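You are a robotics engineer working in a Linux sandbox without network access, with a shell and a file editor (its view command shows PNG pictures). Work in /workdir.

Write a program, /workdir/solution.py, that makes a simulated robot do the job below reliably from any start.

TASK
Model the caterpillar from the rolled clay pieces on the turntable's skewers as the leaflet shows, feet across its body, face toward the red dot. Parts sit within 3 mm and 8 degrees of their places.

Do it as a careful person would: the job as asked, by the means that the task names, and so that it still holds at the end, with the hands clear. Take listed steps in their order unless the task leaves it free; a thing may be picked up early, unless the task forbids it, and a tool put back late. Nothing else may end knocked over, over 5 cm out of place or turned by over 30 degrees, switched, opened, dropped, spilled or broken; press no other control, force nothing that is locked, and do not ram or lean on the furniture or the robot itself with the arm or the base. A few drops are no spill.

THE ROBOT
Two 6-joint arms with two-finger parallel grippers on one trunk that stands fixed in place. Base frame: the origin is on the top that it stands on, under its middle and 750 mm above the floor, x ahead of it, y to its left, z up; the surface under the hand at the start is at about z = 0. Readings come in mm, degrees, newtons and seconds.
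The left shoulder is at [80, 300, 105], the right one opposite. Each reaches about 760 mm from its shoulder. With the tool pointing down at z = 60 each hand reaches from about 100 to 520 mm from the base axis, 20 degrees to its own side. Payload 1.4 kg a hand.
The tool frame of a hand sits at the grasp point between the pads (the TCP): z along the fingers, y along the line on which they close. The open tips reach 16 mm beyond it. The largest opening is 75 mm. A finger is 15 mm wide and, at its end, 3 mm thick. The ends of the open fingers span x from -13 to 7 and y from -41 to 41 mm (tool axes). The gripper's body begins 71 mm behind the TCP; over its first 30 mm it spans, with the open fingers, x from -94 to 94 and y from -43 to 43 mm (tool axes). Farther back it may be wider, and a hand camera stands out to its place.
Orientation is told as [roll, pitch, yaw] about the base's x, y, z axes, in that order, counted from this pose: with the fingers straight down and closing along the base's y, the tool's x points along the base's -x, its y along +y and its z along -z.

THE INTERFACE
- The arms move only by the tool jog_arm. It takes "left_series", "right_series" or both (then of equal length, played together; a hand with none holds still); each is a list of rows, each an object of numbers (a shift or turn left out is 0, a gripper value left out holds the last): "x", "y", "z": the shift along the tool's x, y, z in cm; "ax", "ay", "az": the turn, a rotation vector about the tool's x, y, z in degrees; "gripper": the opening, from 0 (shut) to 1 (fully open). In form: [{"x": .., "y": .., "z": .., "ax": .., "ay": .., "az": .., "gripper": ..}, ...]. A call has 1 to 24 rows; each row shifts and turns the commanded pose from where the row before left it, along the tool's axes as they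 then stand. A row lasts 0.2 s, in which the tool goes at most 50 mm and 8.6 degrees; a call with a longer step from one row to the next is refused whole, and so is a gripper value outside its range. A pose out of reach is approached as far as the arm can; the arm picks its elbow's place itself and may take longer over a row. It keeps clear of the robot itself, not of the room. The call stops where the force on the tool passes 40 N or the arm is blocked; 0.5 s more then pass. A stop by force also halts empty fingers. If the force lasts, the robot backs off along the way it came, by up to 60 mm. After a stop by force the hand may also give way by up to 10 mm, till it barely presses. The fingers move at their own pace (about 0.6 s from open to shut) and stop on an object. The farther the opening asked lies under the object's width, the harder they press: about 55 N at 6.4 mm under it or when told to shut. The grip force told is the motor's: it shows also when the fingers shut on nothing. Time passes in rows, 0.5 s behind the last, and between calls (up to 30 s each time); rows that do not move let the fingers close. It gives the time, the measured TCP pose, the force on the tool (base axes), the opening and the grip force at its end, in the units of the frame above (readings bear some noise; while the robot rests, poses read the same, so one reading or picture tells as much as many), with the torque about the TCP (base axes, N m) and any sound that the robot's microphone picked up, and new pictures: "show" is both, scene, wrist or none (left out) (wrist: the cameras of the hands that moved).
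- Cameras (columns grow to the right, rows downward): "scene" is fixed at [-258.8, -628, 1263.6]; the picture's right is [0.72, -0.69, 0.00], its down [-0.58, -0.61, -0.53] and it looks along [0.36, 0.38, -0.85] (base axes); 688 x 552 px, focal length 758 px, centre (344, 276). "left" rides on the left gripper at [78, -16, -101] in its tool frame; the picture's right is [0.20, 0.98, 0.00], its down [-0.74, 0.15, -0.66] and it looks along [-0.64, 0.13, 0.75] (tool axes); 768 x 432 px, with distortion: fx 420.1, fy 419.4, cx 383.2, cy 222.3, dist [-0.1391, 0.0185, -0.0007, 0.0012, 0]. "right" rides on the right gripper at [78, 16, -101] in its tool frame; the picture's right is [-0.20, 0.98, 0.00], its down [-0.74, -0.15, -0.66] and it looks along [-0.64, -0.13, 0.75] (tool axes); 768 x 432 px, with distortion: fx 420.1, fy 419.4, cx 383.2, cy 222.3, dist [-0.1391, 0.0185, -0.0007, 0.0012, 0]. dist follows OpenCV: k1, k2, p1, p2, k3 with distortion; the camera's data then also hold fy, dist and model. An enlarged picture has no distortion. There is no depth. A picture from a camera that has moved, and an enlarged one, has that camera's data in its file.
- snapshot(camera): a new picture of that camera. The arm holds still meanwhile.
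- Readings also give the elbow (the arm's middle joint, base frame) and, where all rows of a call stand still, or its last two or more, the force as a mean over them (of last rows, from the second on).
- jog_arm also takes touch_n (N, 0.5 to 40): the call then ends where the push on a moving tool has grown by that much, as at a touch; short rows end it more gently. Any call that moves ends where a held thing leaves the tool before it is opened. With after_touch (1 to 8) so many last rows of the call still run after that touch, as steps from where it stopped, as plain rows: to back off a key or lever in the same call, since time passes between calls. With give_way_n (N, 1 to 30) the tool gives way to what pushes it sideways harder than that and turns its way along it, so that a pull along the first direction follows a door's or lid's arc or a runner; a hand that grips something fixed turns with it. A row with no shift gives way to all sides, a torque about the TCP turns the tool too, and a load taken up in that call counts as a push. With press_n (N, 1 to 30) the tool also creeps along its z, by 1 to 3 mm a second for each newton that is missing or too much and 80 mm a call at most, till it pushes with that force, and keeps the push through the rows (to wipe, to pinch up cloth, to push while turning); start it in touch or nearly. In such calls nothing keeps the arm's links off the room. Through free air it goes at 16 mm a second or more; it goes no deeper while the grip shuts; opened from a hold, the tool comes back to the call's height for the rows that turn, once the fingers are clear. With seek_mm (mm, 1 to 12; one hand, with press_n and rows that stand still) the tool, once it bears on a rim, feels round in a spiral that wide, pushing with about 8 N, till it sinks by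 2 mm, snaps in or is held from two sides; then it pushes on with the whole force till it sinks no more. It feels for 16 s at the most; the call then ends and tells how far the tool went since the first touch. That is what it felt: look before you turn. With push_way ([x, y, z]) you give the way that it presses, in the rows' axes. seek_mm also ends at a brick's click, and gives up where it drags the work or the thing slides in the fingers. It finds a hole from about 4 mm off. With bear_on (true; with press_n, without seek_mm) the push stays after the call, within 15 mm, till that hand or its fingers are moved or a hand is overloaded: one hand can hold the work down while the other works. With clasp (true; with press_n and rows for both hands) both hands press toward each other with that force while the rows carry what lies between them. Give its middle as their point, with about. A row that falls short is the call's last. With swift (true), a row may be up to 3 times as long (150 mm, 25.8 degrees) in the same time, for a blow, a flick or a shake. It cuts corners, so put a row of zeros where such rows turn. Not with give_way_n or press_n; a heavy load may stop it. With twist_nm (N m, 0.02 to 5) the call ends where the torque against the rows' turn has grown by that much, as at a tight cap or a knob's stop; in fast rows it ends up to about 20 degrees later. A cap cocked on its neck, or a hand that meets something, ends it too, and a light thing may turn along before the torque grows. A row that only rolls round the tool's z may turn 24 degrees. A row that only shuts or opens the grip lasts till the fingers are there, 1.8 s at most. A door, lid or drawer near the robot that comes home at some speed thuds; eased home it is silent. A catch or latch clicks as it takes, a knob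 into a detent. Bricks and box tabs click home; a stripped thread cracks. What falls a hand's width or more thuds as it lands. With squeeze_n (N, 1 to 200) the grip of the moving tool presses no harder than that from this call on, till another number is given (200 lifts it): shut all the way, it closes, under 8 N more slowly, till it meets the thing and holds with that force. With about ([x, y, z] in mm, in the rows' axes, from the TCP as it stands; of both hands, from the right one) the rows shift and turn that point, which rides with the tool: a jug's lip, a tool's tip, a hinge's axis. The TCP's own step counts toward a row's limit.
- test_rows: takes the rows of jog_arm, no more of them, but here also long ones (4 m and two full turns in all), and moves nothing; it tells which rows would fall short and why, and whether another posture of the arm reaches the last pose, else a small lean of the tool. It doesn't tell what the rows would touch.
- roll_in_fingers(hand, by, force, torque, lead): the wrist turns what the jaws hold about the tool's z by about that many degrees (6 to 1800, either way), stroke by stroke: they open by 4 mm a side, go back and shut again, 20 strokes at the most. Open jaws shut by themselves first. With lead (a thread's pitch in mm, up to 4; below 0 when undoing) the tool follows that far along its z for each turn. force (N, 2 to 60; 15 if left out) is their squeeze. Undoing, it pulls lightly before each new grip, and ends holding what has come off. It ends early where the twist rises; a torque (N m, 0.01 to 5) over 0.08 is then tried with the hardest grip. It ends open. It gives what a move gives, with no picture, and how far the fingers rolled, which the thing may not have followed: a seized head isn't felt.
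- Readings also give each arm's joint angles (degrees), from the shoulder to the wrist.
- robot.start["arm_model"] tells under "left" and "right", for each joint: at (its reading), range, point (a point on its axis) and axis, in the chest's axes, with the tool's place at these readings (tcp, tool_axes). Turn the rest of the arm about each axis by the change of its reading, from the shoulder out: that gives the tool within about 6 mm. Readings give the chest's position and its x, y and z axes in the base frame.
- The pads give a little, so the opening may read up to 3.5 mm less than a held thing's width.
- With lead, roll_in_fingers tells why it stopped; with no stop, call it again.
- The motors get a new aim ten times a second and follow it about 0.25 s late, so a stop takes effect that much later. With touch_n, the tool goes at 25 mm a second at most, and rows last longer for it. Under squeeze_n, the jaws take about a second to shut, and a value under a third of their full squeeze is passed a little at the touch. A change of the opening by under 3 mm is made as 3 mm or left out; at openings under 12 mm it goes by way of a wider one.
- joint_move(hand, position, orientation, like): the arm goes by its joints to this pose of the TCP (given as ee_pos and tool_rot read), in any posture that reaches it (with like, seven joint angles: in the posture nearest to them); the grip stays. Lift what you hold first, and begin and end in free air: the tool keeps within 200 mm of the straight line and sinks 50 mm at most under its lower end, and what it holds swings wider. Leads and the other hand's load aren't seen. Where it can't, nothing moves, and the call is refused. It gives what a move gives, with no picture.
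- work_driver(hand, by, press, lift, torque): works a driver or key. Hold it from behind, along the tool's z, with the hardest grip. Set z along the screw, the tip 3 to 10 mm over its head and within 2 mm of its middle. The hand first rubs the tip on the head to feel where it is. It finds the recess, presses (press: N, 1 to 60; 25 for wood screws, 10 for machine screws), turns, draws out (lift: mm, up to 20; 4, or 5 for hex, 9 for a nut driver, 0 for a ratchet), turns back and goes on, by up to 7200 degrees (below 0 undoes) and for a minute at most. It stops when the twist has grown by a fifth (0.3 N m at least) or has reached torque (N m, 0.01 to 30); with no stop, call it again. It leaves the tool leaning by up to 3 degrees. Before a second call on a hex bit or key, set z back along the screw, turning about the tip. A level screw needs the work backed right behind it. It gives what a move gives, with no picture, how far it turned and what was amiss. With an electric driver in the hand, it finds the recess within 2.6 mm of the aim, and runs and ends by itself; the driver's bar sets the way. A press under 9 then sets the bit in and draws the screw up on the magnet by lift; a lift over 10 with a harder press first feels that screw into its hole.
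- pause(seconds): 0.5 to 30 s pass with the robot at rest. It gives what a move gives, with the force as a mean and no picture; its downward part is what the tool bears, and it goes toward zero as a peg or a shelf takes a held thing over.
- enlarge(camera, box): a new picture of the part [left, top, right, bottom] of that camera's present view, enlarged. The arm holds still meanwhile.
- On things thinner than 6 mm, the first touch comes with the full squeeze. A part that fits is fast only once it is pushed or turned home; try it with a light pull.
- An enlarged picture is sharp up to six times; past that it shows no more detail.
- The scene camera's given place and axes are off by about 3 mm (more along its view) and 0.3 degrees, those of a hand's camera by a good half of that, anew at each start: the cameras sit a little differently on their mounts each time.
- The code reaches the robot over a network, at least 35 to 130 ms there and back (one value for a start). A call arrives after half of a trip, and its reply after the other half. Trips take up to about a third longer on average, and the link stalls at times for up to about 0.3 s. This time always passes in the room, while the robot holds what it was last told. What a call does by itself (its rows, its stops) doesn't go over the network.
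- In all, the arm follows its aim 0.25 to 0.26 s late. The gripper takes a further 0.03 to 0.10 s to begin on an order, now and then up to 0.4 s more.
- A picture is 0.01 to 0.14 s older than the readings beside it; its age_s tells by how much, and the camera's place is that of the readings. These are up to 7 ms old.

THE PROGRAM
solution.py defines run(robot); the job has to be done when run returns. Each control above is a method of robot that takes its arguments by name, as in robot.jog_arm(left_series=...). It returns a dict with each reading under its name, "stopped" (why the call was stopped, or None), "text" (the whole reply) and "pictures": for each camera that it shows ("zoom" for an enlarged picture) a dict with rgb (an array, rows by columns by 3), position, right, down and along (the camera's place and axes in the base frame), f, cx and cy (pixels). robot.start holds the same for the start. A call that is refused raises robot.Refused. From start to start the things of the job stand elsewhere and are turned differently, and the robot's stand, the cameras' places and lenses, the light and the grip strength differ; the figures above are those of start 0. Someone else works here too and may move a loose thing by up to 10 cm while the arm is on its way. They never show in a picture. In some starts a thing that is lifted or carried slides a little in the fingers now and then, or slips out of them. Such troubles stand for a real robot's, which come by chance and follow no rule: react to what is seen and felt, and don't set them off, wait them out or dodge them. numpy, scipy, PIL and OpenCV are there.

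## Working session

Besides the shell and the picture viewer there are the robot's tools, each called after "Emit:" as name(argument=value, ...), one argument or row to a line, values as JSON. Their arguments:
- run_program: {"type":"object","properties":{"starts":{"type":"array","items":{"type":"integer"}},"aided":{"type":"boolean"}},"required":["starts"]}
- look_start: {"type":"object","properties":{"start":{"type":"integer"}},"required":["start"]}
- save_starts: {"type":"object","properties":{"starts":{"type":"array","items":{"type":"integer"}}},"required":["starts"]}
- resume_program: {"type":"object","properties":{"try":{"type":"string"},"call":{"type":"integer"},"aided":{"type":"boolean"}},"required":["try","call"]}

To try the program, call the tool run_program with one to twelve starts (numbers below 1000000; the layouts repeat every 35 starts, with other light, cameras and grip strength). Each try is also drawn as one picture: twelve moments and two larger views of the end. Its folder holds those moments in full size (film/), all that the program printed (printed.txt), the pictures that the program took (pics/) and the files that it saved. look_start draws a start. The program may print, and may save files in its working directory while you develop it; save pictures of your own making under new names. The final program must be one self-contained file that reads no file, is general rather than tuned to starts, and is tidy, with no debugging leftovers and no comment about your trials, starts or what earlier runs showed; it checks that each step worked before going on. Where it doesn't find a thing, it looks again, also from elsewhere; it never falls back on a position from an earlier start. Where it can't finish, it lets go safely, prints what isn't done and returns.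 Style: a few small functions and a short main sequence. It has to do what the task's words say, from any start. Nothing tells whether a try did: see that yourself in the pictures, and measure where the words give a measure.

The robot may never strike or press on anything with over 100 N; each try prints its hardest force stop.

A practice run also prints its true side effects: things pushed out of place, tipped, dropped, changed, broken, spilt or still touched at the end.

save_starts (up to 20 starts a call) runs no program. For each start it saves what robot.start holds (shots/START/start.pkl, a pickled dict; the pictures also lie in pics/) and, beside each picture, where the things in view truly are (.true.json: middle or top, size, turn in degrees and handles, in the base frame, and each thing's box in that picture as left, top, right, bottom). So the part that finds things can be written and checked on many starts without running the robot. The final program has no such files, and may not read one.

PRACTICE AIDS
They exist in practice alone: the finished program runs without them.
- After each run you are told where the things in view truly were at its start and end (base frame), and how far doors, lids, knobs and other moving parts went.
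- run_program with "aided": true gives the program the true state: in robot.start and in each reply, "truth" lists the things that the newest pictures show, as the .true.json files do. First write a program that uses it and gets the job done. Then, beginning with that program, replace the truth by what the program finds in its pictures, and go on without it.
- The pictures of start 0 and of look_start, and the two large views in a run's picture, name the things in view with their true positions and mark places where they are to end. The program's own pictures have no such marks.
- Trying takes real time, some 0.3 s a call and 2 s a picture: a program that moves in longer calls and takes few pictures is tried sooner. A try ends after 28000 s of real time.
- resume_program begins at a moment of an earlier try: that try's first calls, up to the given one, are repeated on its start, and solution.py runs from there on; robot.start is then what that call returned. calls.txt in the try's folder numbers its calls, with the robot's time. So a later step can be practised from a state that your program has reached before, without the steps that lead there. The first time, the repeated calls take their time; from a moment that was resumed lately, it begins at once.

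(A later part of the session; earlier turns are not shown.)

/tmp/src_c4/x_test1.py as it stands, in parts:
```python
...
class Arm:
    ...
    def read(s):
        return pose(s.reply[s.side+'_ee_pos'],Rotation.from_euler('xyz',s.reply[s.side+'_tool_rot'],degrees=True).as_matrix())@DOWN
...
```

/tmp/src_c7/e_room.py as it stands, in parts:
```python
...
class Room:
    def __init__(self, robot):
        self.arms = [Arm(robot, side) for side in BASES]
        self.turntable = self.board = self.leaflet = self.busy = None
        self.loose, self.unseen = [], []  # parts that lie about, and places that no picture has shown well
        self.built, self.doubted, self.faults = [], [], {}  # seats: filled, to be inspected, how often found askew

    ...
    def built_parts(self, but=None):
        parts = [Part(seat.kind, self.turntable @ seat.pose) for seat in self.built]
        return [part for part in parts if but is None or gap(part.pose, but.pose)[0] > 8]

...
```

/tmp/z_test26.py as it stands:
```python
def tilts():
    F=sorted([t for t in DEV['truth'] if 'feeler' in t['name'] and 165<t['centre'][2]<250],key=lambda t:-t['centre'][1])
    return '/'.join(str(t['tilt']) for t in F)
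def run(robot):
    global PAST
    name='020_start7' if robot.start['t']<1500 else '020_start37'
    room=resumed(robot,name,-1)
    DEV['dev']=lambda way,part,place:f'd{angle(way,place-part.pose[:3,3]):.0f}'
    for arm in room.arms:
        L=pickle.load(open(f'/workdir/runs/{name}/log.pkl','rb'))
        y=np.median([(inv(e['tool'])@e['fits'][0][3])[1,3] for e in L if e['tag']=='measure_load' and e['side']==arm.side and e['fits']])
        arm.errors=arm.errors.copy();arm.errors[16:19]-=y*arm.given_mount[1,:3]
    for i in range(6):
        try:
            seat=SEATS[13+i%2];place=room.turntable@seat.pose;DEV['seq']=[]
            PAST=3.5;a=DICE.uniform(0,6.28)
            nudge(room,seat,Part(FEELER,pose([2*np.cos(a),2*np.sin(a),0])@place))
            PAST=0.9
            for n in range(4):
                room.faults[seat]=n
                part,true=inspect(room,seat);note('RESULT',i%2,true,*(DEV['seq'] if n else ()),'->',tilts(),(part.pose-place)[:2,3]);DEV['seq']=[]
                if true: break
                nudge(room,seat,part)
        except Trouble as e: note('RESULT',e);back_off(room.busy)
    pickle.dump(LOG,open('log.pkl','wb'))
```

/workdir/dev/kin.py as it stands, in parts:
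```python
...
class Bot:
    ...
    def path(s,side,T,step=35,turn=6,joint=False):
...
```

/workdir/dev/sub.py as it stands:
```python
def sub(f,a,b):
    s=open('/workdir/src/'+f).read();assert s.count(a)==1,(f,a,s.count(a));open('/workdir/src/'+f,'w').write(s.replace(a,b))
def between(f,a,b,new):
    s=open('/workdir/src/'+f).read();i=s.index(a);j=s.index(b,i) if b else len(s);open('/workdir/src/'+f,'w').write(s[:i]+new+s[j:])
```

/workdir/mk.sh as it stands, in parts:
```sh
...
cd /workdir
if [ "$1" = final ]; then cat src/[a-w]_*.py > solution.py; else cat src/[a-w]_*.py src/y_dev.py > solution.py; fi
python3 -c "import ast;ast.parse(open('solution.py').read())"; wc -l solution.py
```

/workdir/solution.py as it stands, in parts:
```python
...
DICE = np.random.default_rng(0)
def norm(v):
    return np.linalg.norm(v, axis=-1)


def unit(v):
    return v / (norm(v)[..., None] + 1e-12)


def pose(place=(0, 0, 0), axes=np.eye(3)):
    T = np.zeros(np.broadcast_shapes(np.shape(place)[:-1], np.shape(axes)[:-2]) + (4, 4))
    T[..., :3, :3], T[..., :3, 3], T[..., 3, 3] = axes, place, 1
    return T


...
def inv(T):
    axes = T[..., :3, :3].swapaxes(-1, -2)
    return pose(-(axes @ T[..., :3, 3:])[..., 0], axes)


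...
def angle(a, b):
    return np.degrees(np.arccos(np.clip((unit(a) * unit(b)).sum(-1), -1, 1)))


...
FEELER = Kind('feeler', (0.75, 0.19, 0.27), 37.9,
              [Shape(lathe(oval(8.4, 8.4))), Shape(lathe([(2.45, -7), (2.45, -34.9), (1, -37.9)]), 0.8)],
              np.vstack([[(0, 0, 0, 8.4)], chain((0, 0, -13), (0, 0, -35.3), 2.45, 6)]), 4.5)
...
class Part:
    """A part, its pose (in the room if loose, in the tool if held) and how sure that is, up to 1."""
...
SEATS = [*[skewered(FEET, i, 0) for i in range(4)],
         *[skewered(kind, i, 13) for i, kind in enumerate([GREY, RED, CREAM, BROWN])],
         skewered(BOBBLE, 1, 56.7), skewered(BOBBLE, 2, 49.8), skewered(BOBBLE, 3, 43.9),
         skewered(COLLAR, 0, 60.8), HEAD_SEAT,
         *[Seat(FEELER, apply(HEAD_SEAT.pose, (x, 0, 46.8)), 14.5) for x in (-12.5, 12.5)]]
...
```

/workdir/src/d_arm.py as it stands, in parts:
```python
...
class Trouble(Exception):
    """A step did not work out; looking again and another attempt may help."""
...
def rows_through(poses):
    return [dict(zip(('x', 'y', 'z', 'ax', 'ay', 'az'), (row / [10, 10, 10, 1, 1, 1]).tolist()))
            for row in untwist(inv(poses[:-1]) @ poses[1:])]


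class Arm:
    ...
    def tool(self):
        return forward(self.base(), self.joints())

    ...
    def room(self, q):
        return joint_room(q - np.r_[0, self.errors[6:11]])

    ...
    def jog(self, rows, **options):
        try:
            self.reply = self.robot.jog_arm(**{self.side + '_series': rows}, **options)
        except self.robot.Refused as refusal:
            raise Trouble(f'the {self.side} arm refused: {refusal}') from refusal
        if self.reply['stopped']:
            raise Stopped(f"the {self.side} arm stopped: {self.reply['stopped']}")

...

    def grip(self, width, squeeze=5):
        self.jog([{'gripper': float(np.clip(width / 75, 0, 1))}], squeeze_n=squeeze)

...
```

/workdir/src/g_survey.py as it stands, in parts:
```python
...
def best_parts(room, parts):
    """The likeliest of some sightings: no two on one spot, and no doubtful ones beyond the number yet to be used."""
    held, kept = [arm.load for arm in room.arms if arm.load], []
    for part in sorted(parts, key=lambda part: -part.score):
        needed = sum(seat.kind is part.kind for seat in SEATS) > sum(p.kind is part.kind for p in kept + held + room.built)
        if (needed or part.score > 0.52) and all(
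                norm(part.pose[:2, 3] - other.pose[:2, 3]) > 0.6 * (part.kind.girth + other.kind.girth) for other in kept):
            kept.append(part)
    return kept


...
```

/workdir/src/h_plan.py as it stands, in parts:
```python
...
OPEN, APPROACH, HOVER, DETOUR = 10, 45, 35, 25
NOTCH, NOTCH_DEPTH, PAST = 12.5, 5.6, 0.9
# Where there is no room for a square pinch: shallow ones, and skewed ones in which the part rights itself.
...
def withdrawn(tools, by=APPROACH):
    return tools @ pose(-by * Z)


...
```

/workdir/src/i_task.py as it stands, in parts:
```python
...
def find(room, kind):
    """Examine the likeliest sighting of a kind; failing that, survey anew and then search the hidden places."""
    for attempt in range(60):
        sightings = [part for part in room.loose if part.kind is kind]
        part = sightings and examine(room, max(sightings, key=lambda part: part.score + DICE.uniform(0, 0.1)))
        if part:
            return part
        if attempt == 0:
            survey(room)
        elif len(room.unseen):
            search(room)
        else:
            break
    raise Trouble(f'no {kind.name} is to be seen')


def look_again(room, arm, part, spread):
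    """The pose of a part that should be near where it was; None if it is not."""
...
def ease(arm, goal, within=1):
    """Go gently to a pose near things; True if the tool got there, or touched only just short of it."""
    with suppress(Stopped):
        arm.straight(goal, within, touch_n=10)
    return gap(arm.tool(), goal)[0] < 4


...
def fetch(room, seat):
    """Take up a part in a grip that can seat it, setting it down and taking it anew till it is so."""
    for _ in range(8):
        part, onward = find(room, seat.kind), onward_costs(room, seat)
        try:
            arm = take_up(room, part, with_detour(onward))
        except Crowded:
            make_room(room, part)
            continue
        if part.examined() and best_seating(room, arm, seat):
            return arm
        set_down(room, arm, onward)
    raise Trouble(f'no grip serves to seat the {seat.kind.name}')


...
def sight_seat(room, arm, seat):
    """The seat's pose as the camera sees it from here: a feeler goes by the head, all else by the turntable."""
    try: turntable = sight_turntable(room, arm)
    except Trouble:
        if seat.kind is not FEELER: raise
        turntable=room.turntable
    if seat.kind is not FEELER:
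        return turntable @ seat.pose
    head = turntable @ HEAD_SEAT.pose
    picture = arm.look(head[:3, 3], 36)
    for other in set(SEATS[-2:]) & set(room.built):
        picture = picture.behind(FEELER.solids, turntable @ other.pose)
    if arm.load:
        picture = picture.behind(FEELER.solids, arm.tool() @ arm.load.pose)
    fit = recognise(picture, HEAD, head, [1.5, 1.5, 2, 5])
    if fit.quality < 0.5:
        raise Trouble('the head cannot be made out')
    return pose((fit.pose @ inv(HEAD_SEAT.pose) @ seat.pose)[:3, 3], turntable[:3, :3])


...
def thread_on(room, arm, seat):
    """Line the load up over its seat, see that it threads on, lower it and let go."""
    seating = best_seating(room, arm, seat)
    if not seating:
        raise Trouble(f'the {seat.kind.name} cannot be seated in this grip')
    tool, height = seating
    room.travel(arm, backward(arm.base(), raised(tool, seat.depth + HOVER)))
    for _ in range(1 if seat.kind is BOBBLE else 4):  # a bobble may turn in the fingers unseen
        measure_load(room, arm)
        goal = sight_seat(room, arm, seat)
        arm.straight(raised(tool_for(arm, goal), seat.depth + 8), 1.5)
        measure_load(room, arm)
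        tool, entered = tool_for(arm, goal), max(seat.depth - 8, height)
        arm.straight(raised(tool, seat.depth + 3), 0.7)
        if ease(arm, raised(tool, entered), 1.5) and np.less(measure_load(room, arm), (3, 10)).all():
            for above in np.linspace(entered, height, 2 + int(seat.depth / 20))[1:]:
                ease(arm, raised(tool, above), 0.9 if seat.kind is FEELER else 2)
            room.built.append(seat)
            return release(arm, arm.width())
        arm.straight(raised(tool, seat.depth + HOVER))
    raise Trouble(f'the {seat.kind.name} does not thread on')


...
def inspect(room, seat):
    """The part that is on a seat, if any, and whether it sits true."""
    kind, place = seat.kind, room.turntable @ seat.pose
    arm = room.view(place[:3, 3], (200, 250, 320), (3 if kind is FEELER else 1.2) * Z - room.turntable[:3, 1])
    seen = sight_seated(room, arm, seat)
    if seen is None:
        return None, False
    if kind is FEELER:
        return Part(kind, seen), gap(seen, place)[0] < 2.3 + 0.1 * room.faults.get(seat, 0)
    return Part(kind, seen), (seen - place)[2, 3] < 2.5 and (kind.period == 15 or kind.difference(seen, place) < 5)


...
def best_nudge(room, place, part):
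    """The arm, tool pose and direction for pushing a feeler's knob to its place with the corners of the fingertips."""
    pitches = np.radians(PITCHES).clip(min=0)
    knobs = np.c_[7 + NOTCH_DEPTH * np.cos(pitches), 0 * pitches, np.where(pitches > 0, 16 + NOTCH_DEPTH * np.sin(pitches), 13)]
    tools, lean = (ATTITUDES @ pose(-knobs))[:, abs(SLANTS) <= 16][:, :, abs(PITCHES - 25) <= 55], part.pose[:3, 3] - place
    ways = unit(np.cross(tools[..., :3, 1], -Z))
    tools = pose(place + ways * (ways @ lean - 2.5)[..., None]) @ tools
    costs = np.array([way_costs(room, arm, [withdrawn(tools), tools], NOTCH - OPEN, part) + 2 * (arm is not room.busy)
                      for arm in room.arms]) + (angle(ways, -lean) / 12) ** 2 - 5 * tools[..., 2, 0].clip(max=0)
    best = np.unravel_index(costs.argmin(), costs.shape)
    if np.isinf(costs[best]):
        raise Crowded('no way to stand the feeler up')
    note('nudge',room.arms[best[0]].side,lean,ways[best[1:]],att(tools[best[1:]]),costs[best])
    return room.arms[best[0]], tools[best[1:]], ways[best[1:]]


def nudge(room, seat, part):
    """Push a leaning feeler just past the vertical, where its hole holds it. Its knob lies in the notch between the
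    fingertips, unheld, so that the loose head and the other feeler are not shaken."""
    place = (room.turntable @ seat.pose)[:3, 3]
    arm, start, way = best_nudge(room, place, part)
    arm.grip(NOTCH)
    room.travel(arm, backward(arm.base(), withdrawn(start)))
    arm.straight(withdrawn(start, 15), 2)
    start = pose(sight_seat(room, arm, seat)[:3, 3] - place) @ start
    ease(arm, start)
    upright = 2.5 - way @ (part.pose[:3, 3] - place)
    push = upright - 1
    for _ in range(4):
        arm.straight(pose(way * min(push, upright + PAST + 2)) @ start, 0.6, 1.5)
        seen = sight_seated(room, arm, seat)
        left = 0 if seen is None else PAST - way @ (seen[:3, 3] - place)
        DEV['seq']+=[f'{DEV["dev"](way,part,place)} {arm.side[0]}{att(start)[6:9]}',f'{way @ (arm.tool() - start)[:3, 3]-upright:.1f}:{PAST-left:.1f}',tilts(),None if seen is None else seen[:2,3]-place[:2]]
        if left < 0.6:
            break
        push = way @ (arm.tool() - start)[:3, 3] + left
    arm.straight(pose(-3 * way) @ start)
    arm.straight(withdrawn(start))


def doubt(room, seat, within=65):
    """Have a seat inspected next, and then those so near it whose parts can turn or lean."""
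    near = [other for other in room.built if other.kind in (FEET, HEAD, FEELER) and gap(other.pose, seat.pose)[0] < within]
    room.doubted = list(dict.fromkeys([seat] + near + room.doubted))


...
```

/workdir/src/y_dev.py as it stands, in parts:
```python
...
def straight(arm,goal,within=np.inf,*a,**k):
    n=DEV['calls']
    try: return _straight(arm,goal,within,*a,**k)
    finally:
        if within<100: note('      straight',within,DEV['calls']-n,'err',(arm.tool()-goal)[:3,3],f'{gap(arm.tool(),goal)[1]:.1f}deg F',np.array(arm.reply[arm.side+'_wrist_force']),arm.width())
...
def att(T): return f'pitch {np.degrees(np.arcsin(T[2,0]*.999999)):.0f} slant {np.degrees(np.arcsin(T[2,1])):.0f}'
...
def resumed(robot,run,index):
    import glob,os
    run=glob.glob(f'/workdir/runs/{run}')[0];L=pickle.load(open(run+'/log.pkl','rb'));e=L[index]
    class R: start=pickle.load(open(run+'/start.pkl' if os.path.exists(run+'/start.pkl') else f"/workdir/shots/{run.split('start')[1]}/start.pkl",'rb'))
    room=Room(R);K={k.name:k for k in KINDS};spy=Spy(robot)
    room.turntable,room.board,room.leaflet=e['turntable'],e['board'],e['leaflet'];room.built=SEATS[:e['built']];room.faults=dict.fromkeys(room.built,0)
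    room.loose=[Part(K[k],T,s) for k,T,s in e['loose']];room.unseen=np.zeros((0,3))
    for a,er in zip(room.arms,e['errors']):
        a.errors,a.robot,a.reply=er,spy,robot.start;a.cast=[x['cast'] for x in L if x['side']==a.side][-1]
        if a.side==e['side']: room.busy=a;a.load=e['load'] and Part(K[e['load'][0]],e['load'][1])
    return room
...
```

```bash
cd /workdir; grep -n "built" src/*.py | grep -v y_dev | cut -c1-170; python3 - <<'E'
import sys; sys.path.insert(0,'dev')
from sub import *
sub('e_room.py',"""        self.built, self.doubted, self.faults = [], [], {}  # seats: filled, to be inspected, how often found askew""",
"""        self.built = {}  # the seats that are filled, and how their parts stand on the turntable
        self.doubted, self.faults = [], {}  # the seats to be inspected, and how often each was found askew""")
sub('e_room.py',"Part(seat.kind, self.turntable @ seat.pose) for seat in self.built]","Part(seat.kind, self.turntable @ T) for seat, T in self.built.items()]")
sub('g_survey.py',"kept + held + room.built)","[*kept, *held, *room.built])")
sub('i_task.py',"room.built.append(seat)","room.built[seat] = seat.pose")
sub('i_task.py',"""    if part:
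        room.faults[seat] = 0 if true else room.faults.get(seat, 0) + 1
    stays = part or seat in room.faults and seat.kind is not FEELER
    room.built = [other for other in room.built if other is not seat] + [seat] * bool(stays)
""","""    if part:
        room.built[seat], room.faults[seat] = inv(room.turntable) @ part.pose, 0 if true else room.faults.get(seat, 0) + 1
    elif seat not in room.faults or seat.kind is FEELER:
        room.built.pop(seat, None)
""")
sub('i_task.py',"turntable @ other.pose)","turntable @ room.built[other])")
sub('y_dev.py',"room.built=SEATS[:e['built']]","room.built={s:s.pose for s in SEATS[:e['built']]}")
sub('h_plan.py','NOTCH, NOTCH_DEPTH, PAST = 12.5, 5.6, 0.9','NOTCH, NOTCH_DEPTH, PAST = 14, 4.6, 2')
sub('i_task.py',"tools = pose(place + ways * (ways @ lean - 2.5)[..., None]) @ tools","tools = pose(place + lean - 2.5 * ways) @ tools")
sub('i_task.py',"(angle(ways, -lean) / 12) ** 2","(angle(ways, -lean) / 20) ** 2")
between('i_task.py','    start = pose(sight_seat(room, arm, seat)[:3, 3] - place) @ start','def doubt','''    before = look_again(room, arm, part, [2.5, 1.5, 6, 6])
    if before is None:
        raise Trouble('the feeler is not where it was')
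    lean, knob = part.pose[:3, 3] - place, before
    start = pose((before - part.pose)[:3, 3]) @ start
    ease(arm, start, 1.2)
    DEV['seq']+=[f'd{angle(way,-lean):.0f} {arm.side[0]}{att(start)[6:9]}']
    for _ in range(14):
        moved, gone = (knob - before)[:3, 3], (arm.tool() - start)[:3, 3]
        left = (-PAST * unit(lean) - lean - moved) * [1, 1, 0]
        DEV['seq']+=[f'{gone@way:.1f}:{-unit(lean)@(lean+moved):.1f},{np.cross(Z,-unit(lean))@(lean+moved):.1f}']
        if left @ -unit(lean) < 0.6 or norm(gone) > norm(lean) + PAST + 6:
            break
        arm.shift((way * 2 if norm(moved) < 1 else unit(left) * min(0.8 * norm(left), 2)) - gone[2] / 2 * Z)
        knob = look_again(room, arm, Part(FEELER, knob), [2.5, 1.5, 6, 6])
        if knob is None:
            break
    DEV['seq']+=[tilts()]
    arm.straight(pose(-6 * way) @ start)
    arm.straight(withdrawn(start))


''')
sub('d_arm.py','''    def grip(self''','''    def shift(self, by):
        self.jog(rows_through(pose(np.outer([0, 0.5, 1], by @ self.tool()[:3, :3]))))

    def grip(self''')
sub('i_task.py',"2.3 + 0.1 *","2.6 + 0.1 *")
E
python3 - <<'E'
s=open('/tmp/z_test26.py').read()
s=s.replace("""            PAST=3.5;a=DICE.uniform(0,6.28)
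            nudge(room,seat,Part(FEELER,pose([2*np.cos(a),2*np.sin(a),0])@place))
            PAST=0.9
""","""            PAST=4;a=DICE.uniform(0,6.28);part,true=inspect(room,seat)
            if true: nudge(room,seat,Part(FEELER,pose([1*np.cos(a),1*np.sin(a),0])@place))
            PAST=2
""").replace("DEV['seq']=[]\n                if true","DEV['seq']=[];room.built[seat]=inv(room.turntable)@part.pose\n                if true").replace("range(6)","range(8)")
open('/tmp/z_test26.py','w').write(s)
E
./mk.sh; cat /tmp/z_test26.py >> solution.py
```

```text
src/e_room.py:36:        self.built, self.doubted, self.faults = [], [], {}  # seats: filled, to be inspected, how often found askew
src/e_room.py:49:        """The shapes of the turntable with what is built on it."""
src/e_room.py:50:        return TURNTABLE + [Shape(apply(part.pose, shape.points), 2.5) for part in self.built for shape in part.kind.solids]
src/e_room.py:52:    def built_parts(self, but=None):
src/e_room.py:53:        parts = [Part(seat.kind, self.turntable @ seat.pose) for seat in self.built]
src/e_room.py:61:        return np.vstack(beads + [part.beads() for part in self.loose + self.built_parts(but) if part is not but])
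src/e_room.py:66:                          + [part.beads() for part in self.built_parts()])
src/g_survey.py:110:    model = np.vstack([carry(room.turntable, SKEWER_BEADS)] + [part.beads() for part in room.built_parts()])
src/g_survey.py:132:        needed = sum(seat.kind is part.kind for seat in SEATS) > sum(p.kind is part.kind for p in kept + held + room.built)
src/i_task.py:51:    for other in room.built_parts(part):
src/i_task.py:170:    for other in set(SEATS[-2:]) & set(room.built):
src/i_task.py:204:            room.built.append(seat)
src/i_task.py:288:    near = [other for other in room.built if other.kind in (FEET, HEAD, FEELER) and gap(other.pose, seat.pose)[0] < within]
src/i_task.py:299:    covered = seat.kind is FEET and SEATS[SEATS.index(seat) + 4] in room.built
src/i_task.py:305:    room.built = [other for other in room.built if other is not seat] + [seat] * bool(stays)
src/i_task.py:353:        todo = room.doubted + [seat for seat in SEATS if seat not in room.built]
src/i_task.py:354:        if not todo or troubles.count(len(room.built)) > 9:
src/i_task.py:364:            troubles.append(len(room.built))
src/i_task.py:378:    missing = [seat.kind.name for seat in SEATS if seat not in room.built]
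src/i_task.py:379:    askew = [seat.kind.name for seat in room.built if room.faults.get(seat, 1)]
1687 solution.py
```

Emit:
resume_program(
  try="020_start7",
  call=924,
  aided=true,
)

```text
start 7: the program ran to its end; ended at 2011 s after 661 calls; force stops 0; side effects: none; picture: runs/030_start7/film.png
truly, at the start (base frame, mm): modelling turntable middle [376.0, -56.0, 74.0], turned -90.0 degrees; pair of clay feet middle [319.0, 293.0, 17.0], turned -43.0 degrees; grey clay ball middle [237.0, 245.0, 34.0], turned -65.0 degrees; pair of clay feet middle [421.0, 298.0, 17.0], turned 122.0 degrees; red clay ball middle [294.0, 161.0, 32.0], turned 175.0 degrees; yellow clay bobble middle [182.0, -217.0, 9.0], turned 141.0 degrees; pair of clay feet middle [199.0, 135.0, 17.0], turned -7.0 degrees; cream clay ball middle [553.0, 257.0, 19.0], turned 76.0 degrees; yellow clay bobble middle [377.0, -354.0, 19.0], turned 121.0 degrees; pair of clay feet middle [255.0, 335.0, 17.0], turned 31.0 degrees; brown clay ball middle [463.0, 172.0, 25.0], turned 176.0 degrees; yellow clay bobble middle [300.0, -476.0, 9.0], turned 90.0 degrees; blue clay collar middle [299.0, -398.0, 16.0], turned -1.0 degrees; green clay head middle [435.0, -310.0, 35.0], turned -73.0 degrees; red clay feeler middle [254.0, -270.0, 16.0], turned -142.0 degrees; red clay feeler middle [186.0, -169.0, 6.0], turned -9.0 degrees
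truly, at the end (base frame, mm): modelling turntable middle [376.0, -56.0, 74.0], turned -90.0 degrees; pair of clay feet middle [378.0, -92.0, 53.0], turned -90.0 degrees; grey clay ball middle [372.0, 2.0, 83.0], turned -108.0 degrees; pair of clay feet middle [371.0, 2.0, 53.0], turned 94.0 degrees; red clay ball middle [382.0, -48.0, 81.0], turned 125.0 degrees; yellow clay bobble middle [378.0, -93.0, 105.0], turned 140.0 degrees; pair of clay feet middle [368.0, -131.0, 53.0], turned -90.0 degrees; cream clay ball middle [378.0, -93.0, 78.0], turned 21.0 degrees; yellow clay bobble middle [367.0, -131.0, 99.0], turned 158.0 degrees; pair of clay feet middle [382.0, -47.0, 53.0], turned 91.0 degrees; brown clay ball middle [367.0, -131.0, 74.0], turned -147.0 degrees; yellow clay bobble middle [382.0, -48.0, 112.0], turned 151.0 degrees; blue clay collar middle [371.0, 2.0, 112.0], turned 4.0 degrees; green clay head middle [372.0, 2.0, 143.0], turned -90.0 degrees; red clay feeler middle [374.0, 13.0, 174.0], turned -102.0 degrees; red clay feeler middle [371.0, -10.0, 174.0], turned -99.0 degrees
```

```bash
cd /workdir; grep -E "RESULT|Error" runs/030_start7/dev.txt | sed 's/^\[[^]]*\] RESULT//' | cut -c1-260
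```

```text
 0 False -> 10/0 [0.8 5.4]
 0 False d7 l29  0.4:-5.5,0.0 2.7:-5.3,0.1 5.3:3.3,-2.2 9/0 -> 9/0 [-3.1 -3.3]
 0 False d32 l70  -0.2:-4.5,0.0 2.7:-4.4,0.9 5.1:-2.9,-0.3 6.5:-0.7,0.5 8.5:1.0,-0.4 8.9:1.7,-0.4 4/0 -> 5/0 [2.4 2.3]
 0 False d32 l29  0.4:-3.3,0.0 2.4:-3.6,0.0 4.2:-3.6,0.9 6.9:-0.4,3.3 7.1:-0.1,3.0 6.9:1.2,2.0 6.7:2.8,1.3 6/0 -> 6/0 [-1.  -3.1]
 1 False -> 10/9 [3.3 3.2]
 1 False d44 r-19 -0.0:-4.5,0.0 2.3:-5.1,-0.2 4.1:-4.6,-0.8 6.1:-4.0,-2.8 6.2:-2.7,-2.6 7.3:-1.1,-3.5 7.5:-0.6,-3.8 7.5:-0.5,-3.7 7.0:-0.3,-4.0 6.1:-0.3,-3.9 10/8 -> 10/8 [-2.7  3.2]
 1 False d65 l65  -0.7:-4.2,-0.0 0.9:-4.5,0.3 2.3:-4.3,0.2 4.3:-3.7,0.9 5.0:-2.9,1.3 5.4:-1.5,2.9 5.6:-0.7,4.2 4.6:-0.3,3.3 4.0:0.3,2.5 4.2:0.0,2.9 3.7:-0.1,2.6 2.1:-0.1,2.3 10/10 -> 10/10 [3.3 3.5]
 1 False d46 r-19 -0.2:-4.8,0.0 0.5:-5.1,1.2 1.7:-5.1,1.2 3.8:-3.4,1.0 5.3:-2.0,1.6 6.0:-1.2,2.0 8.2:0.7,1.8 10.4:2.5,0.5 10/4 -> 10/10 [-2.3 -5.1]
 0 False -> 10/7 [ 3.5 -3.3]
 0 True d14 r-29 0.5:-4.8,-0.0 1.1:-3.1,0.1 2.7:-1.5,-0.1 4.9:-0.5,0.2 6.6:0.0,0.2 8.7:-1.5,-1.9 11.4:0.3,-0.5 11.4:0.8,-0.3 13.4:2.9,-0.1 1/10 -> 0/8 [-0.4  0.7]
 1 False -> 0/8 [-3.4  1.8]
 1 False d13 r70  -0.3:-3.9,-0.0 1.6:-3.1,-0.9 2.6:-3.4,-0.6 4.7:-1.7,0.0 7.2:0.7,-0.1 8.0:1.7,-0.6 0/3 -> 0/12 [ 3.7 -5. ]
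 1 True d7 r29  0.1:-6.2,-0.0 1.4:-6.1,-0.2 3.1:-6.6,-0.2 4.9:-5.7,0.2 7.5:-3.4,-0.0 9.9:-0.9,0.0 11.3:0.8,0.0 12.1:1.0,0.5 13.6:2.5,0.2 0/3 -> 0/4 [-1.8  1.5]
 0 False -> 10/5 [-3.8 -3.4]
 0 False d57 r65  -0.0:-5.1,0.0 1.8:-4.9,-0.8 3.6:-3.1,-2.0 3.8:-3.5,-1.7 4.0:-3.0,-2.1 4.9:-1.0,-3.6 4.7:-0.8,-3.7 4.1:-0.5,-3.2 4.5:-0.2,-3.5 3.8:-0.1,-2.8 8/5 -> 8/5 [ 2.3 -3.4]
 0 False d56 l-19 -0.6:-4.1,-0.0 1.7:-4.1,-0.4 2.9:-4.0,0.7 3.2:-3.6,1.0 4.0:-3.7,0.9 6.1:-2.2,2.1 7.1:-1.1,4.1 7.1:1.0,3.2 6.2:0.2,2.9 6.1:0.7,3.1 4.2:0.4,2.5 2.7:0.4,2.3 2.7:0.3,2.5 9/10 -> 9/10 [-3.7 -2.5]
 0 False d19 l70  0.0:-4.5,0.0 2.4:-4.2,0.1 5.1:-2.9,-0.6 6.8:-1.3,-0.9 8.8:0.8,-0.6 9.0:1.7,0.4 1/9 -> 10/9 [1.1 5.1]
 1 False -> 7/9 [-3.7  2.5]
 1 True d4 r29  0.2:-4.5,0.0 1.4:-3.9,0.1 2.5:-4.2,0.2 4.8:-4.1,0.0 7.6:-2.1,-0.3 9.3:-0.3,-0.3 11.3:1.7,0.1 7/1 -> 7/2 [ 1.3 -1.7]
 0 False -> 7/2 [-3.8  0.3]
 0 True d10 r19  0.1:-3.9,-0.0 0.9:-3.3,0.3 3.5:-3.3,-0.1 5.5:-3.2,-1.5 6.8:-1.8,-0.9 8.6:0.8,0.3 10.0:2.1,0.3 3/2 -> 3/2 [ 2.  -0.2]
 1 False -> 8/12 [ 3.9 -4.6]
 1 True d10 r29  0.2:-6.1,-0.0 1.6:-6.1,0.1 3.4:-6.3,-0.0 5.9:-4.5,-0.3 7.4:-3.3,0.2 10.4:0.0,-0.1 11.2:0.5,0.2 11.8:1.1,0.3 13.1:2.3,0.4 8/3 -> 8/4 [-1.9  1.1]
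```

```bash
cd /workdir; ls; wc -l src/*.py; cat mk.sh
```

```text
dev
mk.sh
pics
runs
shots
solution.py
src
start0
viz
  127 src/a_geo.py
  167 src/b_vision.py
  154 src/c_models.py
  173 src/d_arm.py
  146 src/e_room.py
   84 src/f_find.py
  187 src/g_survey.py
  169 src/h_plan.py
  394 src/i_task.py
   86 src/y_dev.py
 1687 total
#!/bin/sh
cd /workdir
if [ "$1" = final ]; then cat src/[a-w]_*.py > solution.py; else cat src/[a-w]_*.py src/y_dev.py > solution.py; fi
python3 -c "import ast;ast.parse(open('solution.py').read())"; wc -l solution.py
```

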